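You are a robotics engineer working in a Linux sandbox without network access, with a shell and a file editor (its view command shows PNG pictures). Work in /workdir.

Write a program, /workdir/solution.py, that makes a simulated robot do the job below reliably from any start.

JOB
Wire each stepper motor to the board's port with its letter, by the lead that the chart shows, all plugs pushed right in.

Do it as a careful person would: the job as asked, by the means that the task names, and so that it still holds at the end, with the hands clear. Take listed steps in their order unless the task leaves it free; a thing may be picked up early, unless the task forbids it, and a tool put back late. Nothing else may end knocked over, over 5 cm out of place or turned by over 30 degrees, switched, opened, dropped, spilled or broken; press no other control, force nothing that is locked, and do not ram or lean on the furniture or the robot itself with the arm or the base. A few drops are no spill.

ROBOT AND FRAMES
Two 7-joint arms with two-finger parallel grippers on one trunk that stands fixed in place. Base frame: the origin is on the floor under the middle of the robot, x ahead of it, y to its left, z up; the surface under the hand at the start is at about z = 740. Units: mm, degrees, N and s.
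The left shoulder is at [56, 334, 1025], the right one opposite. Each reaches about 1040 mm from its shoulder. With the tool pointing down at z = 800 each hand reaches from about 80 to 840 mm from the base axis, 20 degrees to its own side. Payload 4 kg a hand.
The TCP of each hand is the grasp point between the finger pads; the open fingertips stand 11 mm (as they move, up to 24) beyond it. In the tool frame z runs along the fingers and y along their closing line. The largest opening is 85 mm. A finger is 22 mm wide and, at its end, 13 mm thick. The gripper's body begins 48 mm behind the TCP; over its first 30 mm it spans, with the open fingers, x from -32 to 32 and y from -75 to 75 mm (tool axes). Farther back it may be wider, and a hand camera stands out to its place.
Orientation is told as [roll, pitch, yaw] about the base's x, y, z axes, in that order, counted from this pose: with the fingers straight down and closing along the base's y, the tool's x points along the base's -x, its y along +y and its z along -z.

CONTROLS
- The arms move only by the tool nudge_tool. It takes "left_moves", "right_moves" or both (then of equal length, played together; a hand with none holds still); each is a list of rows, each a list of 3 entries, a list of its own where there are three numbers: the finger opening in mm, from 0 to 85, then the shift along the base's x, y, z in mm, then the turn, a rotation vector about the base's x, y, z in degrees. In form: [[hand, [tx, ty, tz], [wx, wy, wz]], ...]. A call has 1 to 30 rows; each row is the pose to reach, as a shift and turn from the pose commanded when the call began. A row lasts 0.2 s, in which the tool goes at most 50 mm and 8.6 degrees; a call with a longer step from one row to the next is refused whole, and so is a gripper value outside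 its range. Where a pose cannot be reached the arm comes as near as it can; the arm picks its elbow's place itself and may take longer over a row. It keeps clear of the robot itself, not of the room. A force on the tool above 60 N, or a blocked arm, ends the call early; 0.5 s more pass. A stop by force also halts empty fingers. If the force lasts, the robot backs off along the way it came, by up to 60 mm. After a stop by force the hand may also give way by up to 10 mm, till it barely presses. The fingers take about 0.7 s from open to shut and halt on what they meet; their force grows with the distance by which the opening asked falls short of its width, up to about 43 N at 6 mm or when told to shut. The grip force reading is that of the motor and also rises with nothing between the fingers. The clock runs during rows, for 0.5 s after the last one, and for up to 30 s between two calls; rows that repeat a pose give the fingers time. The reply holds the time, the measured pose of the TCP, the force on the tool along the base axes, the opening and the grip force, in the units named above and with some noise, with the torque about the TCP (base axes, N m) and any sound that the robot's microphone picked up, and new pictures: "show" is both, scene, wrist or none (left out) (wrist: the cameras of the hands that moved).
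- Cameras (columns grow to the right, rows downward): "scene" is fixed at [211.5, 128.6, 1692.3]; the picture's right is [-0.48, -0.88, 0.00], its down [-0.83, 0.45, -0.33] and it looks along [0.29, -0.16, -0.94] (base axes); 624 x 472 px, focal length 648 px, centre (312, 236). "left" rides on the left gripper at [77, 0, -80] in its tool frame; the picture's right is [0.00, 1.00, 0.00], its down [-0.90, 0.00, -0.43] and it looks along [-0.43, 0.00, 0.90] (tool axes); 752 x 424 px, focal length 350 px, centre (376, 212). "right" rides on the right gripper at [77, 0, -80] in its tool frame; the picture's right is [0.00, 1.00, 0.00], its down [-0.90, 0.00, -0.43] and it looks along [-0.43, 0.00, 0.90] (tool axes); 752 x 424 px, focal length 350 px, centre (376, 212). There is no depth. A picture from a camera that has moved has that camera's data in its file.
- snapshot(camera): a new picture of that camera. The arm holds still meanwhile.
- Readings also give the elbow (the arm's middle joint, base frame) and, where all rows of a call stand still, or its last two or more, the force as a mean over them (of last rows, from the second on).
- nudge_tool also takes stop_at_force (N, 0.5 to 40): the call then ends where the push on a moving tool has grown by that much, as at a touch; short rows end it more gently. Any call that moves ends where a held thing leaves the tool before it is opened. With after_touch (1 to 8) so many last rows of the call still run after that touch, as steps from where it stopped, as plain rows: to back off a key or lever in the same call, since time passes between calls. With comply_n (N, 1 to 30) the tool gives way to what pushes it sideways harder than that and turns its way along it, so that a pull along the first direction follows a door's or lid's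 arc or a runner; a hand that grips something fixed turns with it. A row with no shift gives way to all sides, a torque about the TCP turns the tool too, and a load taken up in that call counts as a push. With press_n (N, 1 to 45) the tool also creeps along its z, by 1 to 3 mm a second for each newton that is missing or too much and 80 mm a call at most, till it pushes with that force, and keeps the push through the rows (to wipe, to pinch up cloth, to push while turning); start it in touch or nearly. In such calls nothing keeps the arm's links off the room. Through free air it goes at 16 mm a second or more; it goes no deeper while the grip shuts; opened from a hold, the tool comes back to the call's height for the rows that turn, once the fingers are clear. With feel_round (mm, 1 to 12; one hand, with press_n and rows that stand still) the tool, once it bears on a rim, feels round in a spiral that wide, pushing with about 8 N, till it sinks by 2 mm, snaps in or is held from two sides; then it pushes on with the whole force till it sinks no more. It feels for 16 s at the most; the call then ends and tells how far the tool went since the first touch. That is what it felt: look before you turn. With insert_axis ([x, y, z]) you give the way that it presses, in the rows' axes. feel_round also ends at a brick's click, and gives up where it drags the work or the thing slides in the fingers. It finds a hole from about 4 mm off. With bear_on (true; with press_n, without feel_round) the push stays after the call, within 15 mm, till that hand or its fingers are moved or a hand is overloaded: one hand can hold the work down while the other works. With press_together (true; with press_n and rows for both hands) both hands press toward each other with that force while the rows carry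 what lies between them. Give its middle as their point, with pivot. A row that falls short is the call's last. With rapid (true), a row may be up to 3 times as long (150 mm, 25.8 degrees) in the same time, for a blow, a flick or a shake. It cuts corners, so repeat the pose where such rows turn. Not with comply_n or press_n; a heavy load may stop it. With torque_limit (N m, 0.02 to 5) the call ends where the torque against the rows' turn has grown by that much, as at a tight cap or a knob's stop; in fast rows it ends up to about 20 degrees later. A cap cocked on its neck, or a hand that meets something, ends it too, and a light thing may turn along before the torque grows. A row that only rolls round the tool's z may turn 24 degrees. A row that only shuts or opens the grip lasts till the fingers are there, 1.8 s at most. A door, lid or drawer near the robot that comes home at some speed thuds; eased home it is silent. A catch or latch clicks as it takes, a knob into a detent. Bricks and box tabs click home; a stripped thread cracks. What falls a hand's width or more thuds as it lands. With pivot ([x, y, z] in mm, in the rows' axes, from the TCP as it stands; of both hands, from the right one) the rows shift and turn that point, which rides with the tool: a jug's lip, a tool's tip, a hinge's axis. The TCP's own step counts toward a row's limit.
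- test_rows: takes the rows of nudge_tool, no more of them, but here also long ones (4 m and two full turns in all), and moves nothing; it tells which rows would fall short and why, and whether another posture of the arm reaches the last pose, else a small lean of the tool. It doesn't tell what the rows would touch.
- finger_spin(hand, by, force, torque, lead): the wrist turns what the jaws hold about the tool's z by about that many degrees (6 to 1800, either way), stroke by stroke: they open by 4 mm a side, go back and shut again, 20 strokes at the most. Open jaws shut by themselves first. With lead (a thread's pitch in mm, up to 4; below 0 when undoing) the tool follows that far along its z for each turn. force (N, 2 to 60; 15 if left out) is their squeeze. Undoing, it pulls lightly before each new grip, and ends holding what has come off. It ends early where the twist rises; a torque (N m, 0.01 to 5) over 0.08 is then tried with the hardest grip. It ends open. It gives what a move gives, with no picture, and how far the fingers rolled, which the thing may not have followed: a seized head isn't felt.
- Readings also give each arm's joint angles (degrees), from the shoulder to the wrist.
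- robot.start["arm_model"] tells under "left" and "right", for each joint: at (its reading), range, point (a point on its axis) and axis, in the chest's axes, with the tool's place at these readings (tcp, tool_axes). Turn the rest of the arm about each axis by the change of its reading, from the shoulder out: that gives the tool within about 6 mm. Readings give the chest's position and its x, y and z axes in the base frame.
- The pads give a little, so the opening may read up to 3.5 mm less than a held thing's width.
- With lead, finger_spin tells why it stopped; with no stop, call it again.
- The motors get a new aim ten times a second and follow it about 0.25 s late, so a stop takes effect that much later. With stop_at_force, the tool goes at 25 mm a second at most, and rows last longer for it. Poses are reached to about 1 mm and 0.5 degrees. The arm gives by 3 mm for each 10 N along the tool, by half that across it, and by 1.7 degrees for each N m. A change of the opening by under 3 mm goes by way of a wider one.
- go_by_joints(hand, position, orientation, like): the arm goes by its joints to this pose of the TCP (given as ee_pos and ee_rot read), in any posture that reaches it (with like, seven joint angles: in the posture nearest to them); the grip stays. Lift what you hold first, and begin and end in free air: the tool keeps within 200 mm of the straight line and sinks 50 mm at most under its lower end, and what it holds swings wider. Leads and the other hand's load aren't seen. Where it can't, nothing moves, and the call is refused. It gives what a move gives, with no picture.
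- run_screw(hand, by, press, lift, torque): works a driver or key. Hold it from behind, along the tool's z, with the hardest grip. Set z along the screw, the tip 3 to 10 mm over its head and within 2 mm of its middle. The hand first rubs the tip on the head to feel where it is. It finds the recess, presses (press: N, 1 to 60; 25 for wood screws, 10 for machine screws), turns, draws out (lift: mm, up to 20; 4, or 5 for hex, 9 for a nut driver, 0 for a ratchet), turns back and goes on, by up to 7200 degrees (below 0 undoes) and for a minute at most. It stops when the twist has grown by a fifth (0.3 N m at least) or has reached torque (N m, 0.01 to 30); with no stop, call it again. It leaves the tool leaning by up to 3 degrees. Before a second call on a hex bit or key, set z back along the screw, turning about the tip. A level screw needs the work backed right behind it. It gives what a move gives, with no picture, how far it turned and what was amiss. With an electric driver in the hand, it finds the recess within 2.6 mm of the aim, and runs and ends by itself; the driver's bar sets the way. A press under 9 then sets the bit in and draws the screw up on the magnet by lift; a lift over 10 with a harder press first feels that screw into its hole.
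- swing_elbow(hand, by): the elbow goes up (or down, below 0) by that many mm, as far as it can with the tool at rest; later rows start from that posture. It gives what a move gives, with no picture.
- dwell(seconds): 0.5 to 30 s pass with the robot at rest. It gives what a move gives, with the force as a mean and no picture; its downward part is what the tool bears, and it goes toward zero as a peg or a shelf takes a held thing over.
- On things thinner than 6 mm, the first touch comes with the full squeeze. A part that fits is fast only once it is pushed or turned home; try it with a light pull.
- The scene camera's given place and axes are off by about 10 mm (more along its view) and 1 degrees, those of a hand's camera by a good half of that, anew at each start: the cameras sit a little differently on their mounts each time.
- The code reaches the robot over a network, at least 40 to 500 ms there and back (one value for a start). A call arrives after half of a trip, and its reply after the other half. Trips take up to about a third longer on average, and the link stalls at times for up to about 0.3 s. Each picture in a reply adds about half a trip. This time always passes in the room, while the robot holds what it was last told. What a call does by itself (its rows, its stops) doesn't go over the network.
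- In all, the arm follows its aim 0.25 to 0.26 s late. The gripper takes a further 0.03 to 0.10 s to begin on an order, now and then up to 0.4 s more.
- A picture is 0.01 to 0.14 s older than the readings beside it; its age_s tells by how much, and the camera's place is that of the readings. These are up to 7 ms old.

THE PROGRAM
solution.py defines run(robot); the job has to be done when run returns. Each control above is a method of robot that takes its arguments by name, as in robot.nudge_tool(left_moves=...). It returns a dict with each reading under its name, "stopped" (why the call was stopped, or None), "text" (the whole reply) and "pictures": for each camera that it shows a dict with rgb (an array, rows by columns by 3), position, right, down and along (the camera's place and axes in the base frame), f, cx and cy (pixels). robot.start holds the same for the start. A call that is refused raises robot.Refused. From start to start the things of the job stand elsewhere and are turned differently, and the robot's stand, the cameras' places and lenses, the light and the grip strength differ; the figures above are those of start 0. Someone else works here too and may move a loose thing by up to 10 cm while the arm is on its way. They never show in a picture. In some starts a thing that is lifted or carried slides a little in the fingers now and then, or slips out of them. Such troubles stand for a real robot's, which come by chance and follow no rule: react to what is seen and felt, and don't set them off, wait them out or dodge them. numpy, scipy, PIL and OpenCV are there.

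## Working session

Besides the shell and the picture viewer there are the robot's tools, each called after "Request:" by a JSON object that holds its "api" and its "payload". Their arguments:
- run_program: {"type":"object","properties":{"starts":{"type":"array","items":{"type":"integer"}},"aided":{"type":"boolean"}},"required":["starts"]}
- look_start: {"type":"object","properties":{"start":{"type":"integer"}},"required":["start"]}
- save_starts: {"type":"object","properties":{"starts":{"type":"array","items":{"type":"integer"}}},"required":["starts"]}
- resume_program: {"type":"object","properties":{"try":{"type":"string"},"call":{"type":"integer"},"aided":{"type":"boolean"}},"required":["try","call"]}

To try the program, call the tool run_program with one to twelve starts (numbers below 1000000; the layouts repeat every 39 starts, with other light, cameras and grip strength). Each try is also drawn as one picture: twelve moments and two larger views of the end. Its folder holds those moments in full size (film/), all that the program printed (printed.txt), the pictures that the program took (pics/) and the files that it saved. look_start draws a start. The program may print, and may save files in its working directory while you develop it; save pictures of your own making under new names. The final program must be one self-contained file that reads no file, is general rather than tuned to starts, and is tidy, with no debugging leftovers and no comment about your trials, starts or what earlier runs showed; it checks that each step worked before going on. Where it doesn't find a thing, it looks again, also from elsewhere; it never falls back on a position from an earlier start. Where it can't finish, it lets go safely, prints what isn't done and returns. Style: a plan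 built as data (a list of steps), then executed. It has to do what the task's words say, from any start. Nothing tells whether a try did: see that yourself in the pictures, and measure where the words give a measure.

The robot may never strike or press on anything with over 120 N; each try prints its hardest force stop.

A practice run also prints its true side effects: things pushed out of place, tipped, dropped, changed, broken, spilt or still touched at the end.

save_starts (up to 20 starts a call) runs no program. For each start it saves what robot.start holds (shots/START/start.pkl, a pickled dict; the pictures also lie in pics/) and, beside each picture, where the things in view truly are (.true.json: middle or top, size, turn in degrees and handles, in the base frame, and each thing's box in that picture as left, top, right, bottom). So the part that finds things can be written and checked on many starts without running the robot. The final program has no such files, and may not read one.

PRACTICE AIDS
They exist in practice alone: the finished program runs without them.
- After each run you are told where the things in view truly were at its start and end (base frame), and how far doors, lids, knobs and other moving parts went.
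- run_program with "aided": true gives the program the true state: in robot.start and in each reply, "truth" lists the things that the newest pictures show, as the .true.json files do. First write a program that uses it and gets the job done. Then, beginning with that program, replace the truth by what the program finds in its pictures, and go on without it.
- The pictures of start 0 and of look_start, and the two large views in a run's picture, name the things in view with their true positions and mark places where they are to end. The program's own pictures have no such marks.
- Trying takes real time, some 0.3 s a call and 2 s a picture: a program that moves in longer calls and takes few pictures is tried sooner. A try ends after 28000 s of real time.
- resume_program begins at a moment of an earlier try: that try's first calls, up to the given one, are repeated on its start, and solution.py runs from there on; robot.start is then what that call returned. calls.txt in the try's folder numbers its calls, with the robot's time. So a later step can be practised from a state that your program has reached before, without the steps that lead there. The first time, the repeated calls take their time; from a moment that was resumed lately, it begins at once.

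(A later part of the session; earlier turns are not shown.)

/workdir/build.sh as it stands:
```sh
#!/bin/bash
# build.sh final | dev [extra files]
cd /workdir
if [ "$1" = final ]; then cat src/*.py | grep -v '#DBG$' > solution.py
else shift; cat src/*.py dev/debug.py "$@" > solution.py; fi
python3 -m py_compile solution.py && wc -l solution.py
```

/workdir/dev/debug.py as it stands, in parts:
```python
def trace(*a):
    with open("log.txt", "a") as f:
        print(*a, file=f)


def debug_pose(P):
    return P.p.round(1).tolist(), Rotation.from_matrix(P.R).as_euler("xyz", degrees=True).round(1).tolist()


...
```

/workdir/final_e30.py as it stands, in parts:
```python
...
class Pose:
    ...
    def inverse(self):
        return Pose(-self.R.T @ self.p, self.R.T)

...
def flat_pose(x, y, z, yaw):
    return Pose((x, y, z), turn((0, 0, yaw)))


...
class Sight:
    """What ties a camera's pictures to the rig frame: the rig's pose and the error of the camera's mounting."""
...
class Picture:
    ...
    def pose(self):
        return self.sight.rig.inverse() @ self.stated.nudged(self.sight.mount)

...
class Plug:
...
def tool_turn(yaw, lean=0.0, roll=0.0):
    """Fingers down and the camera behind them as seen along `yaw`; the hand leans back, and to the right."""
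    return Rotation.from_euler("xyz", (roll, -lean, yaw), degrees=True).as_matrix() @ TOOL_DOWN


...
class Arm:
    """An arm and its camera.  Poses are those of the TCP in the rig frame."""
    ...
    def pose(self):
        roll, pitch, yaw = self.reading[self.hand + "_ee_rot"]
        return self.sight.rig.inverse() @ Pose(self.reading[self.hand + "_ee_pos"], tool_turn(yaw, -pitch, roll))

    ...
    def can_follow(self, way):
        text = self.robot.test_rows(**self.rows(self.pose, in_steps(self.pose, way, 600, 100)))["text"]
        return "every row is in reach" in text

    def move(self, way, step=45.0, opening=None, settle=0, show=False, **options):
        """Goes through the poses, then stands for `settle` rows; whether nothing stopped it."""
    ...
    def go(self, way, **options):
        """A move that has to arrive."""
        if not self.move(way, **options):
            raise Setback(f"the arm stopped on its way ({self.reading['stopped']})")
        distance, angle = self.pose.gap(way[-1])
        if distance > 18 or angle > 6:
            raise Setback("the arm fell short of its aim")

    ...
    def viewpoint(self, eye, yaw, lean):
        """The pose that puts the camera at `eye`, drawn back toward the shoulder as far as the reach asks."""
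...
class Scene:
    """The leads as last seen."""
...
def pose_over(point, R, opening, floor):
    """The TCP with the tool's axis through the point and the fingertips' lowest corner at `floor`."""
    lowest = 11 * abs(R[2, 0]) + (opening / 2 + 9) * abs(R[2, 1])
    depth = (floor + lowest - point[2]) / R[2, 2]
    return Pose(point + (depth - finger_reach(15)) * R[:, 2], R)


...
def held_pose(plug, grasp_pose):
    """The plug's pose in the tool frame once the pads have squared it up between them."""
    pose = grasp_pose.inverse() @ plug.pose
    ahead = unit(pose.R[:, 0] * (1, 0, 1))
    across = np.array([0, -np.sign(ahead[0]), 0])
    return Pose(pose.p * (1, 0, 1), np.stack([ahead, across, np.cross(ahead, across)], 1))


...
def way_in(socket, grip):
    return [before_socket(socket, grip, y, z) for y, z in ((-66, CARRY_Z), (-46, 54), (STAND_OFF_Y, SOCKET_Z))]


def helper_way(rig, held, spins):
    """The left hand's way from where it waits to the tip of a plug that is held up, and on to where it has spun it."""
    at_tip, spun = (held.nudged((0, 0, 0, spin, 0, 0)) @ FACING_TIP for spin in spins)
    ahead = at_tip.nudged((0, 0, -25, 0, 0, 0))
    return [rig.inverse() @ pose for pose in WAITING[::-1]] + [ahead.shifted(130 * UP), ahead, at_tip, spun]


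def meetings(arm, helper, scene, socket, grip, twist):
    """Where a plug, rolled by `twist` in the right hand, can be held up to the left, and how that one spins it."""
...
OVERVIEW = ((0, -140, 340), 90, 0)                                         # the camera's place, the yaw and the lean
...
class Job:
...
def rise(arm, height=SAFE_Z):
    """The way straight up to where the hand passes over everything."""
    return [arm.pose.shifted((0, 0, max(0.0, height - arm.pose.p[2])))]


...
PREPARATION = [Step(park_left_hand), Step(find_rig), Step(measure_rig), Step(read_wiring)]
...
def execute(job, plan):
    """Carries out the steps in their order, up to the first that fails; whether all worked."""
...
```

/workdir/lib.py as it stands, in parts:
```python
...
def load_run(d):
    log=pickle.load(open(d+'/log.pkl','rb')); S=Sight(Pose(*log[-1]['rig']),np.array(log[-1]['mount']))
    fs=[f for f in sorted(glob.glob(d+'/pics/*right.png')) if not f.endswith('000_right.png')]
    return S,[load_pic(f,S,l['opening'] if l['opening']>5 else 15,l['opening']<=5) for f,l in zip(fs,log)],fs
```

Request:
{"api": "run_program", "payload": {"starts": [402,403,404,405,406,407,408,409,410,411,412,413]}}

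```text
start 402: the program ran to its end; ended at 1506 s after 1071 calls; force stops 0; side effects: none; picture: runs/037_start402/film.png
truly, at the start (base frame, mm): green motor lead middle [477.0, -11.0, 743.0]; green plug middle [342.0, 111.0, 746.0], turned 48.0 degrees; green plug middle [611.0, -135.0, 746.0], turned -132.0 degrees; red motor lead middle [482.0, 59.0, 743.0]; red plug middle [350.0, 184.0, 746.0], turned 47.0 degrees; red plug middle [616.0, -66.0, 746.0], turned -133.0 degrees; yellow motor lead middle [628.0, 55.0, 744.0]; yellow plug middle [535.0, 212.0, 747.0], turned 27.0 degrees; yellow plug middle [734.0, -93.0, 746.0], turned -142.0 degrees; blue motor lead middle [522.0, 162.0, 743.0]; blue plug middle [376.0, 269.0, 746.0], turned 49.0 degrees; blue plug middle [668.0, 55.0, 746.0], turned -133.0 degrees; wiring chart middle [746.0, 324.0, 873.0], turned -46.0 degrees
truly, at the end (base frame, mm): green motor lead middle [604.0, 32.0, 762.0]; green plug middle [589.0, 161.0, 780.0], turned -45.0 degrees; green plug middle [739.0, 11.0, 780.0], turned -45.0 degrees; red motor lead middle [503.0, 130.0, 764.0]; red plug middle [513.0, 237.0, 780.0], turned -45.0 degrees; red plug middle [563.0, 187.0, 780.0], turned -44.0 degrees; yellow motor lead middle [589.0, 28.0, 755.0]; yellow plug middle [640.0, 111.0, 780.0], turned -45.0 degrees; yellow plug middle [673.0, -18.0, 748.0], turned -27.0 degrees; blue motor lead middle [481.0, 157.0, 761.0]; blue plug middle [463.0, 287.0, 780.0], turned -45.0 degrees; blue plug middle [614.0, 136.0, 780.0], turned -45.0 degrees; wiring chart middle [746.0, 324.0, 873.0], turned -46.0 degrees
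connect (motor E) failed: the lead slipped out of the fingers
connect (motor E) failed: the lead slipped out of the fingers
connect (motor X) failed: the lead slipped out of the fingers
survey failed: the arm fell short of its aim
connect (motor E) failed: the hands cannot meet to turn the plug
connect (motor E) failed: the hands cannot meet to turn the plug
connect (motor E) failed: the hands cannot meet to turn the plug
connect (motor E) failed: the hands cannot meet to turn the plug
connect (motor E) failed: the hands cannot meet to turn the plug
connect (motor E) failed: the hands cannot meet to turn the plug
connect (motor E) failed: the hands cannot meet to turn the plug
connect (motor E) failed: the hands cannot meet to turn the plug
connect (motor E) failed: the hands cannot meet to turn the plug
connect (motor E) failed: the hands cannot meet to turn the plug
connect (motor E) failed: the hands cannot meet to turn the plug
connect (motor E) failed: the hands cannot meet to turn the plug
connect (motor E) failed: the hands cannot meet to turn the plug
connect (motor E) failed: the hands cannot meet to turn the plug
Not done: the yellow plug in motor E

start 403: the program ran to its end; ended at 377 s after 160 calls; force stops 0; side effects: none; picture: runs/037_start403/film.png
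truly, at the start (base frame, mm): green motor lead middle [407.0, -88.0, 743.0]; green plug middle [542.0, -211.0, 746.0], turned -132.0 degrees; red motor lead middle [483.0, -115.0, 743.0]; red plug middle [357.0, 16.0, 746.0], turned 44.0 degrees; red plug middle [611.0, -245.0, 746.0], turned -136.0 degrees; yellow motor lead middle [466.0, 43.0, 743.0]; yellow plug middle [367.0, 195.0, 746.0], turned 33.0 degrees; yellow plug middle [565.0, -111.0, 746.0], turned -147.0 degrees; blue motor lead middle [466.0, 51.0, 744.0]; blue plug middle [311.0, 147.0, 746.0], turned 58.0 degrees; blue plug middle [622.0, -44.0, 746.0], turned -122.0 degrees; wiring chart middle [769.0, 161.0, 873.0], turned -44.0 degrees; printed robot hand middle [818.0, -272.0, 818.0], turned -45.0 degrees
truly, at the end (base frame, mm): green motor lead middle [574.0, -79.0, 765.0]; green plug middle [553.0, 55.0, 780.0], turned -45.0 degrees; green plug middle [704.0, -95.0, 780.0], turned -45.0 degrees; red motor lead middle [432.0, 44.0, 762.0]; red plug middle [477.0, 131.0, 780.0], turned -45.0 degrees; red plug middle [528.0, 81.0, 780.0], turned -45.0 degrees; yellow motor lead middle [568.0, -33.0, 762.0]; yellow plug middle [604.0, 5.0, 780.0], turned -45.0 degrees; yellow plug middle [655.0, -46.0, 780.0], turned -45.0 degrees; blue motor lead middle [445.0, 53.0, 759.0]; blue plug middle [428.0, 181.0, 780.0], turned -45.0 degrees; blue plug middle [579.0, 30.0, 780.0], turned -45.0 degrees; wiring chart middle [769.0, 161.0, 873.0], turned -44.0 degrees
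All eight plugs are right in.

start 404: the program ran to its end; ended at 362 s after 161 calls; force stops 0; side effects: none; picture: runs/037_start404/film.png
truly, at the start (base frame, mm): green motor lead middle [314.0, -388.0, 743.0]; green plug middle [292.0, -207.0, 746.0], turned 7.0 degrees; green plug middle [336.0, -569.0, 746.0], turned -173.0 degrees; red motor lead middle [319.0, -265.0, 743.0]; red plug middle [301.0, -84.0, 746.0], turned 6.0 degrees; red plug middle [338.0, -447.0, 746.0], turned -174.0 degrees; yellow motor lead middle [367.0, -246.0, 743.0]; yellow plug middle [352.0, -64.0, 746.0], turned 4.0 degrees; yellow plug middle [380.0, -428.0, 746.0], turned -176.0 degrees; blue motor lead middle [426.0, -270.0, 743.0]; blue plug middle [414.0, -88.0, 746.0], turned 4.0 degrees; blue plug middle [440.0, -452.0, 746.0], turned -176.0 degrees; printed robot hand middle [436.0, -671.0, 818.0], turned -90.0 degrees; wiring chart middle [723.0, -342.0, 873.0], turned -95.0 degrees; little finger link middle [380.0, -833.0, 795.0], turned to 85.0 degrees (shut 0.0, open 95.0); printed little finger middle [397.0, -833.0, 780.0], turned -90.0 degrees
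truly, at the end (base frame, mm): green motor lead middle [399.0, -361.0, 768.0]; green plug middle [481.0, -252.0, 780.0], turned -90.0 degrees; green plug middle [481.0, -465.0, 780.0], turned -90.0 degrees; red motor lead middle [387.0, -174.0, 762.0]; red plug middle [480.0, -145.0, 780.0], turned -90.0 degrees; red plug middle [480.0, -216.0, 781.0], turned -90.0 degrees; yellow motor lead middle [386.0, -366.0, 761.0]; yellow plug middle [480.0, -324.0, 780.0], turned -90.0 degrees; yellow plug middle [481.0, -395.0, 780.0], turned -90.0 degrees; blue motor lead middle [400.0, -179.0, 762.0]; blue plug middle [480.0, -75.0, 780.0], turned -90.0 degrees; blue plug middle [480.0, -288.0, 780.0], turned -90.0 degrees; wiring chart middle [723.0, -342.0, 873.0], turned -95.0 degrees
truly, parts that move: little finger link turns from 0 (shut) to 95 (open) degrees: 85 at the start, 85 to 85 on the way, 85 at the end; little finger tip turns from 0 (shut) to 95 (open) degrees: 85 at the start, 85 to 85 on the way, 85 at the end
All eight plugs are right in.

start 405: the program ran to its end; ended at 525 s after 219 calls; force stops 0; side effects: none; picture: runs/037_start405/film.png
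truly, at the start (base frame, mm): green motor lead middle [473.0, -41.0, 743.0]; green plug middle [346.0, 90.0, 746.0], turned 44.0 degrees; green plug middle [598.0, -174.0, 746.0], turned -136.0 degrees; red motor lead middle [441.0, 49.0, 743.0]; red plug middle [321.0, 187.0, 746.0], turned 41.0 degrees; red plug middle [563.0, -87.0, 746.0], turned -139.0 degrees; yellow motor lead middle [542.0, -22.0, 743.0]; yellow plug middle [412.0, 107.0, 746.0], turned 45.0 degrees; yellow plug middle [670.0, -151.0, 746.0], turned -135.0 degrees; blue motor lead middle [601.0, 21.0, 743.0]; blue plug middle [476.0, 155.0, 746.0], turned 43.0 degrees; blue plug middle [726.0, -112.0, 746.0], turned -137.0 degrees; printed robot hand middle [818.0, -202.0, 818.0], turned -45.0 degrees; wiring chart middle [715.0, 307.0, 873.0], turned -47.0 degrees
truly, at the end (base frame, mm): green motor lead middle [573.0, -9.0, 768.0]; green plug middle [553.0, 126.0, 780.0], turned -45.0 degrees; green plug middle [704.0, -25.0, 780.0], turned -45.0 degrees; red motor lead middle [432.0, 115.0, 762.0]; red plug middle [478.0, 202.0, 780.0], turned -45.0 degrees; red plug middle [528.0, 152.0, 780.0], turned -45.0 degrees; yellow motor lead middle [567.0, -22.0, 761.0]; yellow plug middle [604.0, 75.0, 780.0], turned -45.0 degrees; yellow plug middle [655.0, 25.0, 780.0], turned -45.0 degrees; blue motor lead middle [445.0, 121.0, 763.0]; blue plug middle [428.0, 252.0, 780.0], turned -45.0 degrees; blue plug middle [579.0, 101.0, 780.0], turned -45.0 degrees; wiring chart middle [715.0, 307.0, 873.0], turned -47.0 degrees
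truly, parts that move: little finger link turns from 0 (shut) to 95 (open) degrees: 85 at the start, 85 to 85 on the way, 85 at the end; little finger tip turns from 0 (shut) to 95 (open) degrees: 85 at the start, 85 to 85 on the way, 85 at the end
All eight plugs are right in.

start 406: the program ran to its end; ended at 417 s after 176 calls; force stops 0; side effects: none; picture: runs/037_start406/film.png
truly, at the start (base frame, mm): green motor lead middle [277.0, -199.0, 743.0]; green plug middle [278.0, -16.0, 746.0], turned 0.0 degrees; green plug middle [276.0, -381.0, 746.0], turned 180.0 degrees; red motor lead middle [326.0, -371.0, 743.0]; red plug middle [311.0, -190.0, 746.0], turned 5.0 degrees; red plug middle [343.0, -553.0, 746.0], turned -175.0 degrees; yellow motor lead middle [467.0, -263.0, 743.0]; yellow plug middle [465.0, -81.0, 746.0], turned 0.0 degrees; yellow plug middle [467.0, -446.0, 746.0], turned -180.0 degrees; blue motor lead middle [400.0, -354.0, 743.0]; blue plug middle [357.0, -176.0, 746.0], turned 14.0 degrees; blue plug middle [443.0, -531.0, 746.0], turned -166.0 degrees; printed robot hand middle [436.0, -671.0, 818.0], turned -90.0 degrees; wiring chart middle [722.0, -238.0, 873.0], turned -92.0 degrees; little finger link middle [380.0, -833.0, 795.0], turned to 85.0 degrees (shut 0.0, open 95.0); little finger tip middle [361.0, -834.0, 782.0], turned to 85.0 degrees (shut 0.0, open 95.0)
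truly, at the end (base frame, mm): green motor lead middle [399.0, -362.0, 768.0]; green plug middle [481.0, -252.0, 780.0], turned -90.0 degrees; green plug middle [481.0, -465.0, 780.0], turned -90.0 degrees; red motor lead middle [387.0, -174.0, 761.0]; red plug middle [481.0, -145.0, 780.0], turned -90.0 degrees; red plug middle [481.0, -216.0, 780.0], turned -90.0 degrees; yellow motor lead middle [385.0, -365.0, 762.0]; yellow plug middle [481.0, -324.0, 780.0], turned -90.0 degrees; yellow plug middle [481.0, -395.0, 780.0], turned -90.0 degrees; blue motor lead middle [400.0, -178.0, 763.0]; blue plug middle [481.0, -75.0, 780.0], turned -90.0 degrees; blue plug middle [481.0, -288.0, 780.0], turned -90.0 degrees; wiring chart middle [722.0, -238.0, 873.0], turned -92.0 degrees
truly, parts that move: little finger link turns from 0 (shut) to 95 (open) degrees: 85 at the start, 85 to 85 on the way, 85 at the end; little finger tip turns from 0 (shut) to 95 (open) degrees: 85 at the start, 85 to 85 on the way, 85 at the end
All eight plugs are right in.

start 407: the program ran to its end; ended at 475 s after 189 calls; force stops 0; side effects: none; picture: runs/037_start407/film.png
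truly, at the start (base frame, mm): green motor lead middle [499.0, -142.0, 743.0]; green plug middle [352.0, -35.0, 746.0], turned 54.0 degrees; green plug middle [647.0, -250.0, 746.0], turned -126.0 degrees; red motor lead middle [416.0, -15.0, 743.0]; red plug middle [292.0, 119.0, 746.0], turned 43.0 degrees; red plug middle [541.0, -148.0, 746.0], turned -137.0 degrees; yellow motor lead middle [479.0, -5.0, 743.0]; yellow plug middle [353.0, 128.0, 746.0], turned 43.0 degrees; yellow plug middle [603.0, -139.0, 746.0], turned -137.0 degrees; blue motor lead middle [589.0, -20.0, 743.0]; blue plug middle [458.0, 106.0, 746.0], turned 46.0 degrees; blue plug middle [722.0, -146.0, 746.0], turned -134.0 degrees; wiring chart middle [765.0, 191.0, 873.0], turned -49.0 degrees
truly, at the end (base frame, mm): green motor lead middle [573.0, -80.0, 769.0]; green plug middle [553.0, 55.0, 780.0], turned -45.0 degrees; green plug middle [704.0, -95.0, 780.0], turned -45.0 degrees; red motor lead middle [432.0, 44.0, 762.0]; red plug middle [477.0, 131.0, 780.0], turned -45.0 degrees; red plug middle [528.0, 81.0, 780.0], turned -45.0 degrees; yellow motor lead middle [567.0, -92.0, 762.0]; yellow plug middle [604.0, 4.0, 780.0], turned -45.0 degrees; yellow plug middle [655.0, -46.0, 780.0], turned -45.0 degrees; blue motor lead middle [445.0, 50.0, 763.0]; blue plug middle [428.0, 181.0, 780.0], turned -45.0 degrees; blue plug middle [579.0, 30.0, 780.0], turned -45.0 degrees; wiring chart middle [765.0, 191.0, 873.0], turned -49.0 degrees
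truly, parts that move: little finger link turns from 0 (shut) to 95 (open) degrees: 85 at the start, 85 to 85 on the way, 85 at the end; little finger tip turns from 0 (shut) to 95 (open) degrees: 85 at the start, 85 to 85 on the way, 85 at the end
All eight plugs are right in.

start 408: the program ran to its end; ended at 539 s after 243 calls; force stops 0; side effects: none; picture: runs/037_start408/film.png
truly, at the start (base frame, mm): green motor lead middle [526.0, -106.0, 746.0]; green plug middle [399.0, 24.0, 747.0], turned -135.0 degrees; green plug middle [655.0, -235.0, 746.0], turned 43.0 degrees; red motor lead middle [392.0, -1.0, 743.0]; red plug middle [280.0, 143.0, 746.0], turned 43.0 degrees; red plug middle [478.0, -160.0, 746.0], turned -157.0 degrees; yellow motor lead middle [549.0, -111.0, 747.0]; yellow plug middle [454.0, 46.0, 747.0], turned -45.0 degrees; yellow plug middle [651.0, -262.0, 748.0], turned -50.0 degrees; blue motor lead middle [478.0, -43.0, 745.0]; blue plug middle [391.0, 116.0, 746.0], turned 26.0 degrees; blue plug middle [593.0, -183.0, 751.0], turned -133.0 degrees; wiring chart middle [759.0, 212.0, 873.0], turned -46.0 degrees
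truly, at the end (base frame, mm): green motor lead middle [570.0, -57.0, 767.0]; green plug middle [553.0, 55.0, 780.0], turned 135.0 degrees; green plug middle [704.0, -95.0, 780.0], turned 135.0 degrees; red motor lead middle [432.0, 44.0, 762.0]; red plug middle [478.0, 131.0, 780.0], turned -45.0 degrees; red plug middle [528.0, 81.0, 780.0], turned -45.0 degrees; yellow motor lead middle [557.0, -37.0, 764.0]; yellow plug middle [604.0, 4.0, 781.0], turned 135.0 degrees; yellow plug middle [655.0, -46.0, 780.0], turned 135.0 degrees; blue motor lead middle [469.0, 44.0, 759.0]; blue plug middle [428.0, 181.0, 780.0], turned -45.0 degrees; blue plug middle [579.0, 30.0, 781.0], turned -45.0 degrees; wiring chart middle [759.0, 212.0, 873.0], turned -46.0 degrees
truly, parts that move: little finger link turns from 0 (shut) to 95 (open) degrees: 85 at the start, 85 to 85 on the way, 85 at the end; little finger tip turns from 0 (shut) to 95 (open) degrees: 85 at the start, 85 to 85 on the way, 85 at the end
connect (port E) failed: the lead slipped out of the fingers
lay_free (port Y) failed: the lead slipped out of the fingers
All eight plugs are right in.

start 409: the program ran to its end; ended at 400 s after 176 calls; force stops 0; side effects: none; picture: runs/037_start409/film.png
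truly, at the start (base frame, mm): green motor lead middle [537.0, -208.0, 743.0]; green plug middle [396.0, -92.0, 746.0], turned 50.0 degrees; green plug middle [677.0, -325.0, 746.0], turned -130.0 degrees; red motor lead middle [461.0, -58.0, 743.0]; red plug middle [323.0, 61.0, 746.0], turned 49.0 degrees; red plug middle [600.0, -176.0, 746.0], turned -131.0 degrees; yellow motor lead middle [565.0, -109.0, 743.0]; yellow plug middle [435.0, 19.0, 746.0], turned 45.0 degrees; yellow plug middle [694.0, -238.0, 746.0], turned -135.0 degrees; blue motor lead middle [630.0, -109.0, 743.0]; blue plug middle [511.0, 28.0, 746.0], turned 41.0 degrees; blue plug middle [751.0, -246.0, 746.0], turned -139.0 degrees; wiring chart middle [792.0, 146.0, 873.0], turned -45.0 degrees
truly, at the end (base frame, mm): green motor lead middle [609.0, -115.0, 769.0]; green plug middle [589.0, 20.0, 780.0], turned -45.0 degrees; green plug middle [739.0, -131.0, 780.0], turned -45.0 degrees; red motor lead middle [467.0, 9.0, 762.0]; red plug middle [513.0, 96.0, 780.0], turned -45.0 degrees; red plug middle [563.0, 45.0, 780.0], turned -45.0 degrees; yellow motor lead middle [602.0, -128.0, 762.0]; yellow plug middle [640.0, -31.0, 780.0], turned -45.0 degrees; yellow plug middle [690.0, -81.0, 780.0], turned -45.0 degrees; blue motor lead middle [480.0, 15.0, 763.0]; blue plug middle [463.0, 145.0, 780.0], turned -45.0 degrees; blue plug middle [614.0, -5.0, 780.0], turned -45.0 degrees; wiring chart middle [792.0, 146.0, 873.0], turned -45.0 degrees
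truly, parts that move: little finger link turns from 0 (shut) to 95 (open) degrees: 85 at the start, 85 to 85 on the way, 85 at the end; little finger tip turns from 0 (shut) to 95 (open) degrees: 85 at the start, 85 to 85 on the way, 85 at the end
All eight plugs are right in.

start 410: the program ran to its end; ended at 490 s after 202 calls; force stops 0; side effects: none; picture: runs/037_start410/film.png
truly, at the start (base frame, mm): green motor lead middle [459.0, -120.0, 743.0]; green plug middle [331.0, 10.0, 746.0], turned 44.0 degrees; green plug middle [586.0, -251.0, 746.0], turned -136.0 degrees; red motor lead middle [446.0, -24.0, 743.0]; red plug middle [329.0, 116.0, 746.0], turned 40.0 degrees; red plug middle [565.0, -162.0, 746.0], turned -140.0 degrees; yellow motor lead middle [536.0, -67.0, 743.0]; yellow plug middle [405.0, 59.0, 746.0], turned 46.0 degrees; yellow plug middle [667.0, -195.0, 746.0], turned -134.0 degrees; blue motor lead middle [515.0, 71.0, 743.0]; blue plug middle [387.0, 201.0, 746.0], turned 45.0 degrees; blue plug middle [644.0, -59.0, 746.0], turned -135.0 degrees; wiring chart middle [710.0, 239.0, 873.0], turned -47.0 degrees
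truly, at the end (base frame, mm): green motor lead middle [573.0, -80.0, 769.0]; green plug middle [553.0, 55.0, 780.0], turned -45.0 degrees; green plug middle [704.0, -95.0, 780.0], turned -45.0 degrees; red motor lead middle [466.0, 25.0, 761.0]; red plug middle [478.0, 131.0, 780.0], turned -45.0 degrees; red plug middle [528.0, 81.0, 780.0], turned -45.0 degrees; yellow motor lead middle [553.0, -62.0, 762.0]; yellow plug middle [604.0, 4.0, 781.0], turned -46.0 degrees; yellow plug middle [655.0, -46.0, 780.0], turned -45.0 degrees; blue motor lead middle [446.0, 52.0, 759.0]; blue plug middle [428.0, 181.0, 780.0], turned -44.0 degrees; blue plug middle [579.0, 30.0, 780.0], turned -45.0 degrees; wiring chart middle [710.0, 239.0, 873.0], turned -47.0 degrees
truly, parts that move: little finger link turns from 0 (shut) to 95 (open) degrees: 85 at the start, 85 to 85 on the way, 85 at the end; little finger tip turns from 0 (shut) to 95 (open) degrees: 85 at the start, 85 to 85 on the way, 85 at the end
All eight plugs are right in.

start 411: the program ran to its end; ended at 465 s after 191 calls; force stops 0; side effects: none; picture: runs/037_start411/film.png
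truly, at the start (base frame, mm): green motor lead middle [507.0, -15.0, 744.0]; green plug middle [345.0, 60.0, 747.0], turned 75.0 degrees; green plug middle [653.0, -123.0, 746.0], turned -130.0 degrees; red motor lead middle [427.0, 58.0, 743.0]; red plug middle [324.0, 209.0, 746.0], turned 39.0 degrees; red plug middle [534.0, -90.0, 746.0], turned -140.0 degrees; yellow motor lead middle [636.0, 85.0, 743.0]; yellow plug middle [511.0, 218.0, 746.0], turned 43.0 degrees; yellow plug middle [761.0, -48.0, 746.0], turned -137.0 degrees; blue motor lead middle [559.0, 112.0, 743.0]; blue plug middle [434.0, 245.0, 746.0], turned 43.0 degrees; blue plug middle [685.0, -20.0, 746.0], turned -137.0 degrees; wiring chart middle [789.0, 288.0, 873.0], turned -47.0 degrees
truly, at the end (base frame, mm): green motor lead middle [608.0, 26.0, 769.0]; green plug middle [589.0, 161.0, 780.0], turned -45.0 degrees; green plug middle [739.0, 11.0, 780.0], turned -45.0 degrees; red motor lead middle [467.0, 150.0, 761.0]; red plug middle [513.0, 237.0, 780.0], turned -45.0 degrees; red plug middle [563.0, 187.0, 780.0], turned -45.0 degrees; yellow motor lead middle [602.0, 14.0, 762.0]; yellow plug middle [639.0, 111.0, 780.0], turned -45.0 degrees; yellow plug middle [690.0, 60.0, 780.0], turned -45.0 degrees; blue motor lead middle [480.0, 156.0, 763.0]; blue plug middle [464.0, 287.0, 780.0], turned -45.0 degrees; blue plug middle [614.0, 136.0, 780.0], turned -45.0 degrees; wiring chart middle [789.0, 288.0, 873.0], turned -47.0 degrees
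truly, parts that move: little finger link turns from 0 (shut) to 95 (open) degrees: 85 at the start, 85 to 85 on the way, 85 at the end; little finger tip turns from 0 (shut) to 95 (open) degrees: 85 at the start, 85 to 85 on the way, 85 at the end
All eight plugs are right in.

start 412: the program ran to its end; ended at 727 s after 283 calls; force stops 0; side effects: none; picture: runs/037_start412/film.png
truly, at the start (base frame, mm): green motor lead middle [487.0, -191.0, 743.0]; green plug middle [351.0, -70.0, 746.0], turned 48.0 degrees; green plug middle [623.0, -313.0, 746.0], turned -132.0 degrees; red motor lead middle [551.0, -137.0, 744.0]; red plug middle [396.0, -45.0, 746.0], turned 53.0 degrees; red plug middle [714.0, -218.0, 746.0], turned -120.0 degrees; yellow motor lead middle [544.0, -93.0, 744.0]; yellow plug middle [449.0, 62.0, 746.0], turned 33.0 degrees; yellow plug middle [633.0, -253.0, 746.0], turned -150.0 degrees; blue motor lead middle [516.0, -47.0, 743.0]; blue plug middle [393.0, 86.0, 746.0], turned 40.0 degrees; blue plug middle [624.0, -190.0, 747.0], turned -152.0 degrees; printed robot hand middle [818.0, -343.0, 818.0], turned -45.0 degrees; wiring chart middle [774.0, 108.0, 873.0], turned -44.0 degrees
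truly, at the end (base frame, mm): green motor lead middle [573.0, -149.0, 765.0]; green plug middle [553.0, -15.0, 780.0], turned -45.0 degrees; green plug middle [704.0, -166.0, 780.0], turned -45.0 degrees; red motor lead middle [471.0, -37.0, 765.0]; red plug middle [478.0, 60.0, 780.0], turned -45.0 degrees; red plug middle [528.0, 10.0, 780.0], turned -45.0 degrees; yellow motor lead middle [551.0, -115.0, 762.0]; yellow plug middle [603.0, -67.0, 781.0], turned -46.0 degrees; yellow plug middle [655.0, -116.0, 780.0], turned -45.0 degrees; blue motor lead middle [451.0, -20.0, 759.0]; blue plug middle [428.0, 110.0, 780.0], turned -45.0 degrees; blue plug middle [579.0, -41.0, 780.0], turned -43.0 degrees; wiring chart middle [774.0, 108.0, 873.0], turned -44.0 degrees
truly, parts that move: little finger link turns from 0 (shut) to 95 (open) degrees: 85 at the start, 85 to 85 on the way, 85 at the end; little finger tip turns from 0 (shut) to 95 (open) degrees: 85 at the start, 85 to 85 on the way, 85 at the end
All eight plugs are right in.

start 413: the program ran to its end; ended at 385 s after 171 calls; force stops 0; side effects: none; picture: runs/037_start413/film.png
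truly, at the start (base frame, mm): green motor lead middle [409.0, -75.0, 743.0]; green plug middle [267.0, 40.0, 746.0], turned 51.0 degrees; green plug middle [550.0, -191.0, 746.0], turned -129.0 degrees; red motor lead middle [524.0, -104.0, 743.0]; red plug middle [394.0, 24.0, 746.0], turned 45.0 degrees; red plug middle [655.0, -232.0, 746.0], turned -135.0 degrees; yellow motor lead middle [483.0, -27.0, 743.0]; yellow plug middle [346.0, 93.0, 746.0], turned 49.0 degrees; yellow plug middle [620.0, -147.0, 746.0], turned -131.0 degrees; blue motor lead middle [547.0, 12.0, 743.0]; blue plug middle [409.0, 132.0, 746.0], turned 49.0 degrees; blue plug middle [685.0, -107.0, 746.0], turned -131.0 degrees; wiring chart middle [721.0, 207.0, 873.0], turned -46.0 degrees
truly, at the end (base frame, mm): green motor lead middle [573.0, -80.0, 769.0]; green plug middle [554.0, 55.0, 780.0], turned -45.0 degrees; green plug middle [704.0, -95.0, 780.0], turned -45.0 degrees; red motor lead middle [465.0, 25.0, 761.0]; red plug middle [478.0, 131.0, 780.0], turned -45.0 degrees; red plug middle [528.0, 81.0, 780.0], turned -45.0 degrees; yellow motor lead middle [552.0, -62.0, 761.0]; yellow plug middle [604.0, 5.0, 780.0], turned -45.0 degrees; yellow plug middle [655.0, -46.0, 780.0], turned -45.0 degrees; blue motor lead middle [446.0, 51.0, 759.0]; blue plug middle [428.0, 181.0, 780.0], turned -45.0 degrees; blue plug middle [579.0, 30.0, 780.0], turned -45.0 degrees; wiring chart middle [721.0, 207.0, 873.0], turned -46.0 degrees
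truly, parts that move: little finger link turns from 0 (shut) to 95 (open) degrees: 85 at the start, 85 to 85 on the way, 85 at the end; little finger tip turns from 0 (shut) to 95 (open) degrees: 85 at the start, 85 to 85 on the way, 85 at the end
All eight plugs are right in.
```

```bash
cd /workdir; awk '{print $4}' runs/037_start402/calls.txt | uniq -c | awk '{printf "%s×%s ", $1, substr($2,1,4)}' | cut -c1-1500; echo; grep -n go_by runs/037_start402/calls.txt; ls runs/037_start402/pics | grep png | tr '\n' ' ' | sed 's/_right.png//g' | cut -c1-1200; cat mont.py v.py
```

```text
1×nudg 1×go_b 9×nudg 1×test 9×nudg 1×test 14×nudg 1×test 13×nudg 1×test 11×nudg 1×test 11×nudg 1×test 14×nudg 1×test 13×nudg 1×test 15×nudg 1×test 13×nudg 1×test 15×nudg 1×test 12×nudg 1×test 15×nudg 1×test 17×nudg 1×test 16×nudg 1×test 15×nudg 1×test 16×nudg 1×test 7×nudg 1×test 1×nudg 2×test 1×nudg 2×test 1×nudg 2×test 1×nudg 2×test 1×nudg 2×test 1×nudg 2×test 1×nudg 2×test 1×nudg 2×test 1×nudg 2×test 1×nudg 2×test 1×nudg 2×test 1×nudg 1×test 7×nudg 1×test 13×nudg 1×test 7×nudg 1×test 1×nudg 2×test 1×nudg 2×test 1×nudg 2×test 1×nudg 2×test 1×nudg 2×test 1×nudg 2×test 1×nudg 2×test 1×nudg 2×test 1×nudg 2×test 1×nudg 2×test 1×nudg 2×test 1×nudg 1×test 7×nudg 1×test 7×nudg 1×test 1×nudg 2×test 1×nudg 2×test 1×nudg 2×test 1×nudg 2×test 1×nudg 2×test 1×nudg 2×test 1×nudg 2×test 1×nudg 2×test 1×nudg 2×test 1×nudg 2×test 1×nudg 2×test 1×nudg 1×test 7×nudg 1×test 13×nudg 1×test 7×nudg 1×test 1×nudg 2×test 1×nudg 2×test 1×nudg 2×test 1×nudg 2×test 1×nudg 2×test 1×nudg 2×test 1×nudg 2×test 1×nudg 2×test 1×nudg 2×test 1×nudg 2×test 1×nudg 2×test 1×nudg 1×test 7×nudg 1×test 7×nudg 1×test 1×nudg 2×test 1×nudg 2×test 1×nudg 2×test 1×nudg 2×test 1×nudg 2×test 1×nudg 2×test 1×nudg 2×test 1×nudg 2×test 1×nudg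 2×test 1×nudg 2×test 1×nudg 2×test 1×nudg 1×test 7×nudg 1×test 13×nudg 1×test 6×nudg 1×test 1×nudg 2×test 1×nudg 2×test 1×nudg 2×test 1×nudg 2×test 1×nudg 2×test 1×nudg 2×test 1×nudg 2×test 1×nudg 2×test 1×nudg 2×test 1×nudg 2×test 1×nudg 2×test 1×nudg 1×test 7×nudg 1×test 14×nudg 1×te

2:2 18.2 s go_by_joints
000_left.png 000 000_scene.png 004 005 006 008 009 011 012 014 015 018 025 027 028 031 044 046 047 050 062 064 065 068 074 077 079 080 083 089 092 093 095 098 1044 1045 1046 1048 1059 1060 1061 1063 110 1110 1111 1112 1114 111 1120 1127 1128 1129 112 115 126 128 129 131 137 145 146 147 150 161 162 163 165 171 179 180 181 183 190 193 194 195 198 203 211 212 213 215 222 229 230 231 232 235 241 249 250 251 253 258 266 267 268 270 277 284 285 286 289 337 338 339 341 352 353 354 356 404 405 406 409 457 458 459 461 471 472 473 476 523 525 526 528 576 577 578 580 590 591 592 595 641 642 644 646 657 658 659 661 672 673 674 676 724 725 726 728 738 739 740 742 789 790 791 793 841 842 843 845 892 893 894 896 942 943 944 947 993 994 995 997 
import sys, cv2, numpy as np
def mont(files, out, cols=3, scale=1.0, labels=None):
    ims=[cv2.imread(f) if isinstance(f,str) else f for f in files]
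    ims=[cv2.resize(i,None,fx=scale,fy=scale,interpolation=cv2.INTER_AREA if scale<1 else cv2.INTER_CUBIC) if scale!=1 else i.copy() for i in ims]
    h=max(i.shape[0] for i in ims); w=max(i.shape[1] for i in ims)
    rows=(len(ims)+cols-1)//cols
    M=np.zeros((rows*h,cols*w,3),np.uint8)
    for k,i in enumerate(ims):
        if labels: cv2.putText(i,str(labels[k]),(4,16),0,0.55,(255,0,255),2)
        M[(k//cols)*h:(k//cols)*h+i.shape[0],(k%cols)*w:(k%cols)*w+i.shape[1]]=i
    cv2.imwrite(out,M)
def crop(f,x0,y0,x1,y1,s,grid=10,gain=1.0):
    im=cv2.imread(f) if isinstance(f,str) else f
    c=cv2.resize(im[y0:y1,x0:x1],None,fx=s,fy=s,interpolation=cv2.INTER_CUBIC)
    c=np.clip(c*gain,0,255).astype(np.uint8)
    if grid:
        for x in range((x0+grid-1)//grid*grid,x1,grid):
            X=int((x-x0+.5)*s); cv2.line(c,(X,0),(X,8),(0,255,255),1)
            if x%(2*grid)==0: cv2.putText(c,str(x),(X-12,20),0,0.4,(0,255,255),1)
        for y in range((y0+grid-1)//grid*grid,y1,grid):
            Y=int((y-y0+.5)*s); cv2.line(c,(0,Y),(8,Y),(0,255,255),1)
            if y%(2*grid)==0: cv2.putText(c,str(y),(10,Y+4),0,0.4,(0,255,255),1)
    return c
# v.py run:pic ... -> v/a.png (pictures turned upright)
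from lib import *
from mont import mont
import sys
ims=[];labs=[];cache={}
for a in sys.argv[2:]:
    r,ks=a.split(':')
    if r not in cache: cache[r]=load_run('runs/'+r)
    for k in ks.split(','):
        ims.append(bgr(cache[r][1][int(k)])[::-1,::-1].copy()); labs.append(r[4:].replace('start','')+':'+k)
mont(ims,'v/a.png',3 if len(ims)>4 else 2,float(sys.argv[1]),labels=labs)
```

View /workdir/runs/037_start402/film.png

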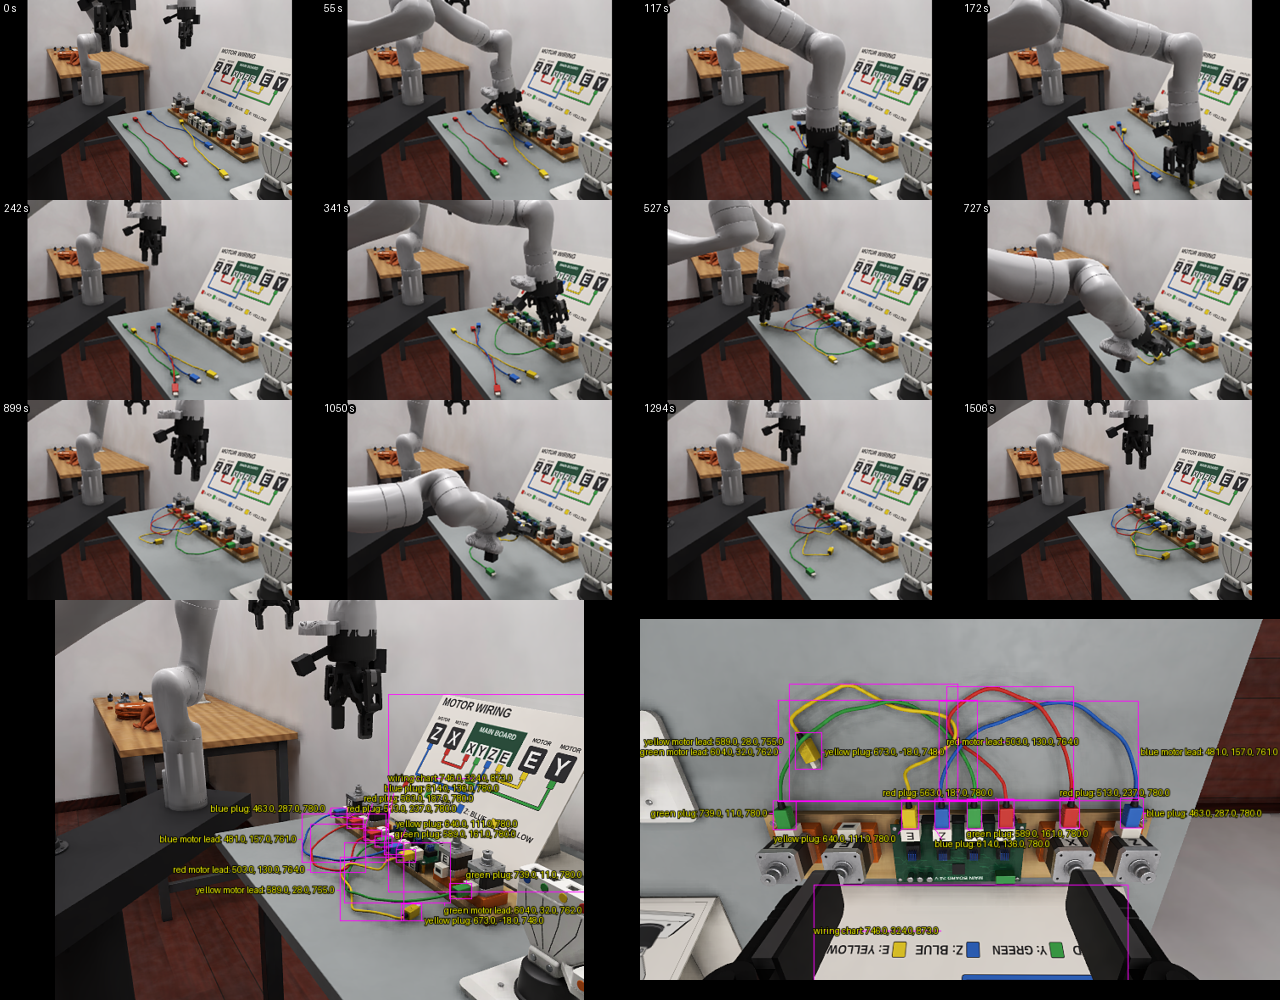

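```bash
cd /workdir && ls dev; cat dev/debug.py | head -70; cat dev/force*.py | head -70; grep -h "test left" runs/0*/log.txt | cut -c1-330 | sort | uniq -c | sort -rn | head -8
```

```text
collect.py
debug.py
exp0.py
exp1.py
force3.py
force4.py
force5.py
nodraw.py
slide.py


def trace(*a):
    with open("log.txt", "a") as f:
        print(*a, file=f)


def debug_pose(P):
    return P.p.round(1).tolist(), Rotation.from_matrix(P.R).as_euler("xyz", degrees=True).round(1).tolist()


def debug_tool(P):
    e = Rotation.from_matrix(P.R @ TOOL_DOWN).as_euler("xyz", degrees=True)
    return "%s y%.1f l%.1f r%.1f" % (P.p.round(1).tolist(), e[2], -e[1], e[0])


def debug_truth(arm):
    return sorted((t["name"][0], arm.sight.rig.local(t["centre"]).round(1).tolist(), round(wrap(t["yaw"] - heading(arm.sight.rig.R[:, 0])) + 90))
                  for t in arm.reading.get("truth", []) if "plug" in t["name"])


def debug_scene(job):
    for p in job.scene.plugs:
        trace("   seen", p.colour, debug_pose(p.pose), round(p.score, 2), "socket %s" % p.socket if p.socket is not None else "")
    if "truth" in job.arm.reading:
        trace("   truth", debug_truth(job.arm))


def debug_call(arm):
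    r = arm.reading; h = arm.hand; F = arm.sight.rig.R.T @ np.array(r.get(h + "_mean force", r[h + "_ft_force"]))
    extra = [x for x in r["text"].split("\n") if not x.startswith(("left_", "right_", "time", "chest", "truth", "stopped", "stops", "right joints allow", "left joints allow"))]
    shot = "right" in (r.get("pictures") or {})
    if shot:
        import pickle
        arm.log = getattr(arm, "log", []) + [dict(t=r["time"], opening=arm.opening, rig=(arm.sight.rig.p, arm.sight.rig.R), mount=arm.sight.mount,
                                                 tool=(arm.pose.p, arm.pose.R), truth=r.get("truth"))]
        pickle.dump(arm.log, open("log.pkl", "wb"))
    trace("      t%.1f" % r["time"] + " LEFT" * (h == "left"), debug_tool(arm.pose), "F", F.round(1).tolist(), "o", r[h + "_opening"],
          "q", np.round(r[h + "_joint angles"]).astype(int).tolist(), "PIC%d" % (len(arm.log) - 1) if shot else "", (r["stopped"] or "")[:100], extra or "")
    if shot and arm.opening < 5 and "truth" in r:
        trace("   truth", [t for t in debug_truth(arm) if np.linalg.norm(t[1] - arm.pose.p) < 45])


def run(robot):
    job = Job(Arm(robot))
    execute(job, PREPARATION + [Step(survey)])
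    for s in (7, 3):
        execute(job, [Step(connect, (s,)), Step(survey)])
    arm, plug = job.arm, min(job.scene.of("red"), key=lambda p: abs(p.pose.p[0] + 60)); job.wiring[4] = "red"
    green = lead_points(job.scene.of("green"))
    y = green[abs(green[:, 0] - 18) < 3, 1].min()
    trace("NOTE green at", y)
    grasp, _ = first_in_reach(job, best_few(grasps_for_socket(arm, job.scene, plug, 4)))
    take(job, grasp, (13.9, 17.0))
    at = lambda y, z: before_socket(4, job.grip, y, z)
    carry(job, way_up_and_out(arm.pose, arm.pose(job.grip.p)) + [at(y - 45, 62), at(y - 45, 9)])
    carry(job, [at(y + 5, 9)], step=8)
    carry(job, way_to_socket(arm.pose, job.grip, 4, []), settle=2, show=True)
    trace("NOTE caught", has_caught_cable(job, "red"))
    shed_cable(job, 4)
    insert(job, 4)
    let_go(job, 24)
    execute(job, [Step(survey)])
    report(job)


FORCE = [False, 0]
_take, _is_square, _square_up = take, is_square, square_up
def take(job, grasp, widths):
    FORCE[0] = grasp.plug.socket is None
    _take(job, grasp, widths)
def is_square(arm):
    return not FORCE[0] and _is_square(arm)
def square_up(job, scene, socket, seen):
    FORCE[0] = False
    if _is_square(job.arm):
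        FORCE[1] += 1
        first, last = meet(job, scene, socket, 90, way_in(socket, job.grip))
        share = (1.0, 0.5, 0.7, 1.0, 0.3)[FORCE[1] % 5]
        spin_with_helper(job, (first, last * share))
        seen = last * share
        trace("NOTE forced", seen, job.arm.width)
        if job.arm.width < 11:
            job.grip = None
            raise Setback("lost in forcing")
    if not _is_square(job.arm):
        _square_up(job, scene, socket, seen)


def put(job, plug, x, y, yaw):
    arm = job.arm
    grasp, _ = first_in_reach(job, [(g, []) for g in best_few(plug_grasps(arm, job.scene, plug))])
    take(job, grasp, PLUG_WIDTHS)
    at = lambda z: flat_pose(x, y, z, yaw) @ job.grip.inverse()
    carry(job, way_up_and_out(arm.pose, arm.pose(job.grip.p)) + [at(62), at(10)])
    let_go(job, 24)
    execute(job, [Step(survey)])


def run(robot):
    sight = Sight()
    job = Job(Arm(robot, "right", sight), Arm(robot, "left", sight), dict(robot.start["pictures"]))
    execute(job, PREPARATION + [Step(survey)])
    first = next(s for s in (0, 1, 6, 7) if is_ready(job.arm, job.scene, job.plug_for(s), s))
    execute(job, [Step(connect, (first,)), Step(survey)])
    far = job.plug_for(job.partner(first))
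    for name, args in (("seated", lambda: (far, SOCKET_X[first] + np.sign(job.partner(first) - first) * 150, -290, -50 if first < 4 else 230)),
                       ("loose", lambda: (min((p for p in job.scene.plugs if p.colour != far.colour), key=lambda p: p.pose.p[1] + 0.2 * p.pose.p[0]), -130, -272, 200))):
        trace("NOTE hang", name)
        try:
            put(job, *args())
      2    test left left hand would fall short: row 3, 4, 5, 6 (row 3: the arm would meet the other arm; short by 66.0 mm and 7.0 degrees; another posture of the arm reaches the last pose)
      2    test left left hand would fall short: row 3, 4, 5, 6 (row 3: the arm would meet the other arm; short by 62.0 mm and 5.0 degrees; another posture of the arm reaches the last pose)
      2    test left left hand would fall short: row 3, 4, 5, 6 (row 3: the arm would meet the other arm; short by 59.0 mm and 6.0 degrees; another posture of the arm reaches the last pose)
      2    test left left hand would fall short: row 3, 4, 5, 6 (row 3: the arm would meet the other arm; short by 51.0 mm and 6.0 degrees; another posture of the arm reaches the last pose)
      2    test left left hand would fall short: row 3, 4 (row 3: the arm would meet the other arm; short by 54.0 mm and 7.0 degrees; another posture of the arm reaches the last pose)
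      2    test left left hand would fall short: row 3, 4 (row 3: the arm would meet the other arm; short by 46.0 mm and 5.0 degrees; another posture of the arm reaches the last pose)
      2    test left left hand would fall short: row 3, 4 (row 3: the arm would meet the other arm; short by 41.0 mm and 4.0 degrees; another posture of the arm reaches the last pose)
      2    test left left hand would fall short: row 3, 4 (row 3: the arm would meet the other arm; short by 18.0 mm and 2.0 degrees; another posture of the arm reaches the last pose)
```

```bash
cd /workdir && cat > dev/meet1.py <<'EOF'


def run(robot):
    sight = Sight()
    job = Job(Arm(robot, "right", sight), Arm(robot, "left", sight), dict(robot.start["pictures"]))
    execute(job, PREPARATION[:3])
    arm, helper, scene = job.arm, job.helper, Scene([], [])
    trace("left q", helper.reading["left_joint angles"], "rig", sight.rig.p)
    plug = Plug("red", flat_pose(0, -100, 7.5, 90), 2)
    for socket, lean, twist in ((6, 8, 45), (6, 8, -45), (7, 8, 90)):
        grip = held_pose(plug, pose_over(plug.pose((-3.5, 0, 0)), tool_turn(90, lean), 24, 1.5))
        options = list(itertools.islice(meetings(arm, helper, scene, socket, grip, twist), 60))
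        trace("CASE", socket, lean, twist, len(options))
        for k, (held, spins) in enumerate(options[:12]):
            way = [held @ grip.inverse()]
            if arm.can_follow(way + way_in(socket, grip)):
                arm.move(way, opening=15, settle=1)
                ok = helper.can_follow(helper_way(arm.sight.rig, held, spins))
                trace("OPT", k, debug_pose(held), spins, ok, arm.reading["right_elbow"])
                if ok:
                    break
        arm.go(rise(arm) + [arm.viewpoint(*OVERVIEW)], opening=85)
EOF
./build.sh dev dev/meet1.py
```

```text
1998 solution.py
```

Request:
{"api": "run_program", "payload": {"starts": [402]}}

```text
start 402: the program ran to its end; ended at 112 s after 118 calls; force stops 0; side effects: none; picture: runs/038_start402/film.png
truly, at the start (base frame, mm): green motor lead middle [477.0, -11.0, 743.0]; green plug middle [342.0, 111.0, 746.0], turned 48.0 degrees; green plug middle [611.0, -135.0, 746.0], turned -132.0 degrees; red motor lead middle [482.0, 59.0, 743.0]; red plug middle [350.0, 184.0, 746.0], turned 47.0 degrees; red plug middle [616.0, -66.0, 746.0], turned -133.0 degrees; yellow motor lead middle [628.0, 55.0, 744.0]; yellow plug middle [535.0, 212.0, 747.0], turned 27.0 degrees; yellow plug middle [734.0, -93.0, 746.0], turned -142.0 degrees; blue motor lead middle [522.0, 162.0, 743.0]; blue plug middle [376.0, 269.0, 746.0], turned 49.0 degrees; blue plug middle [668.0, 55.0, 746.0], turned -133.0 degrees; wiring chart middle [746.0, 324.0, 873.0], turned -46.0 degrees
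truly, at the end (base frame, mm): green motor lead middle [477.0, -11.0, 743.0]; green plug middle [342.0, 111.0, 746.0], turned 48.0 degrees; green plug middle [611.0, -135.0, 746.0], turned -132.0 degrees; red motor lead middle [482.0, 59.0, 743.0]; red plug middle [350.0, 184.0, 746.0], turned 47.0 degrees; red plug middle [616.0, -66.0, 746.0], turned -133.0 degrees; yellow motor lead middle [628.0, 55.0, 744.0]; yellow plug middle [535.0, 212.0, 747.0], turned 27.0 degrees; yellow plug middle [734.0, -93.0, 746.0], turned -142.0 degrees; blue motor lead middle [522.0, 162.0, 743.0]; blue plug middle [376.0, 269.0, 746.0], turned 49.0 degrees; blue plug middle [668.0, 55.0, 746.0], turned -133.0 degrees; wiring chart middle [746.0, 324.0, 873.0], turned -46.0 degrees
```

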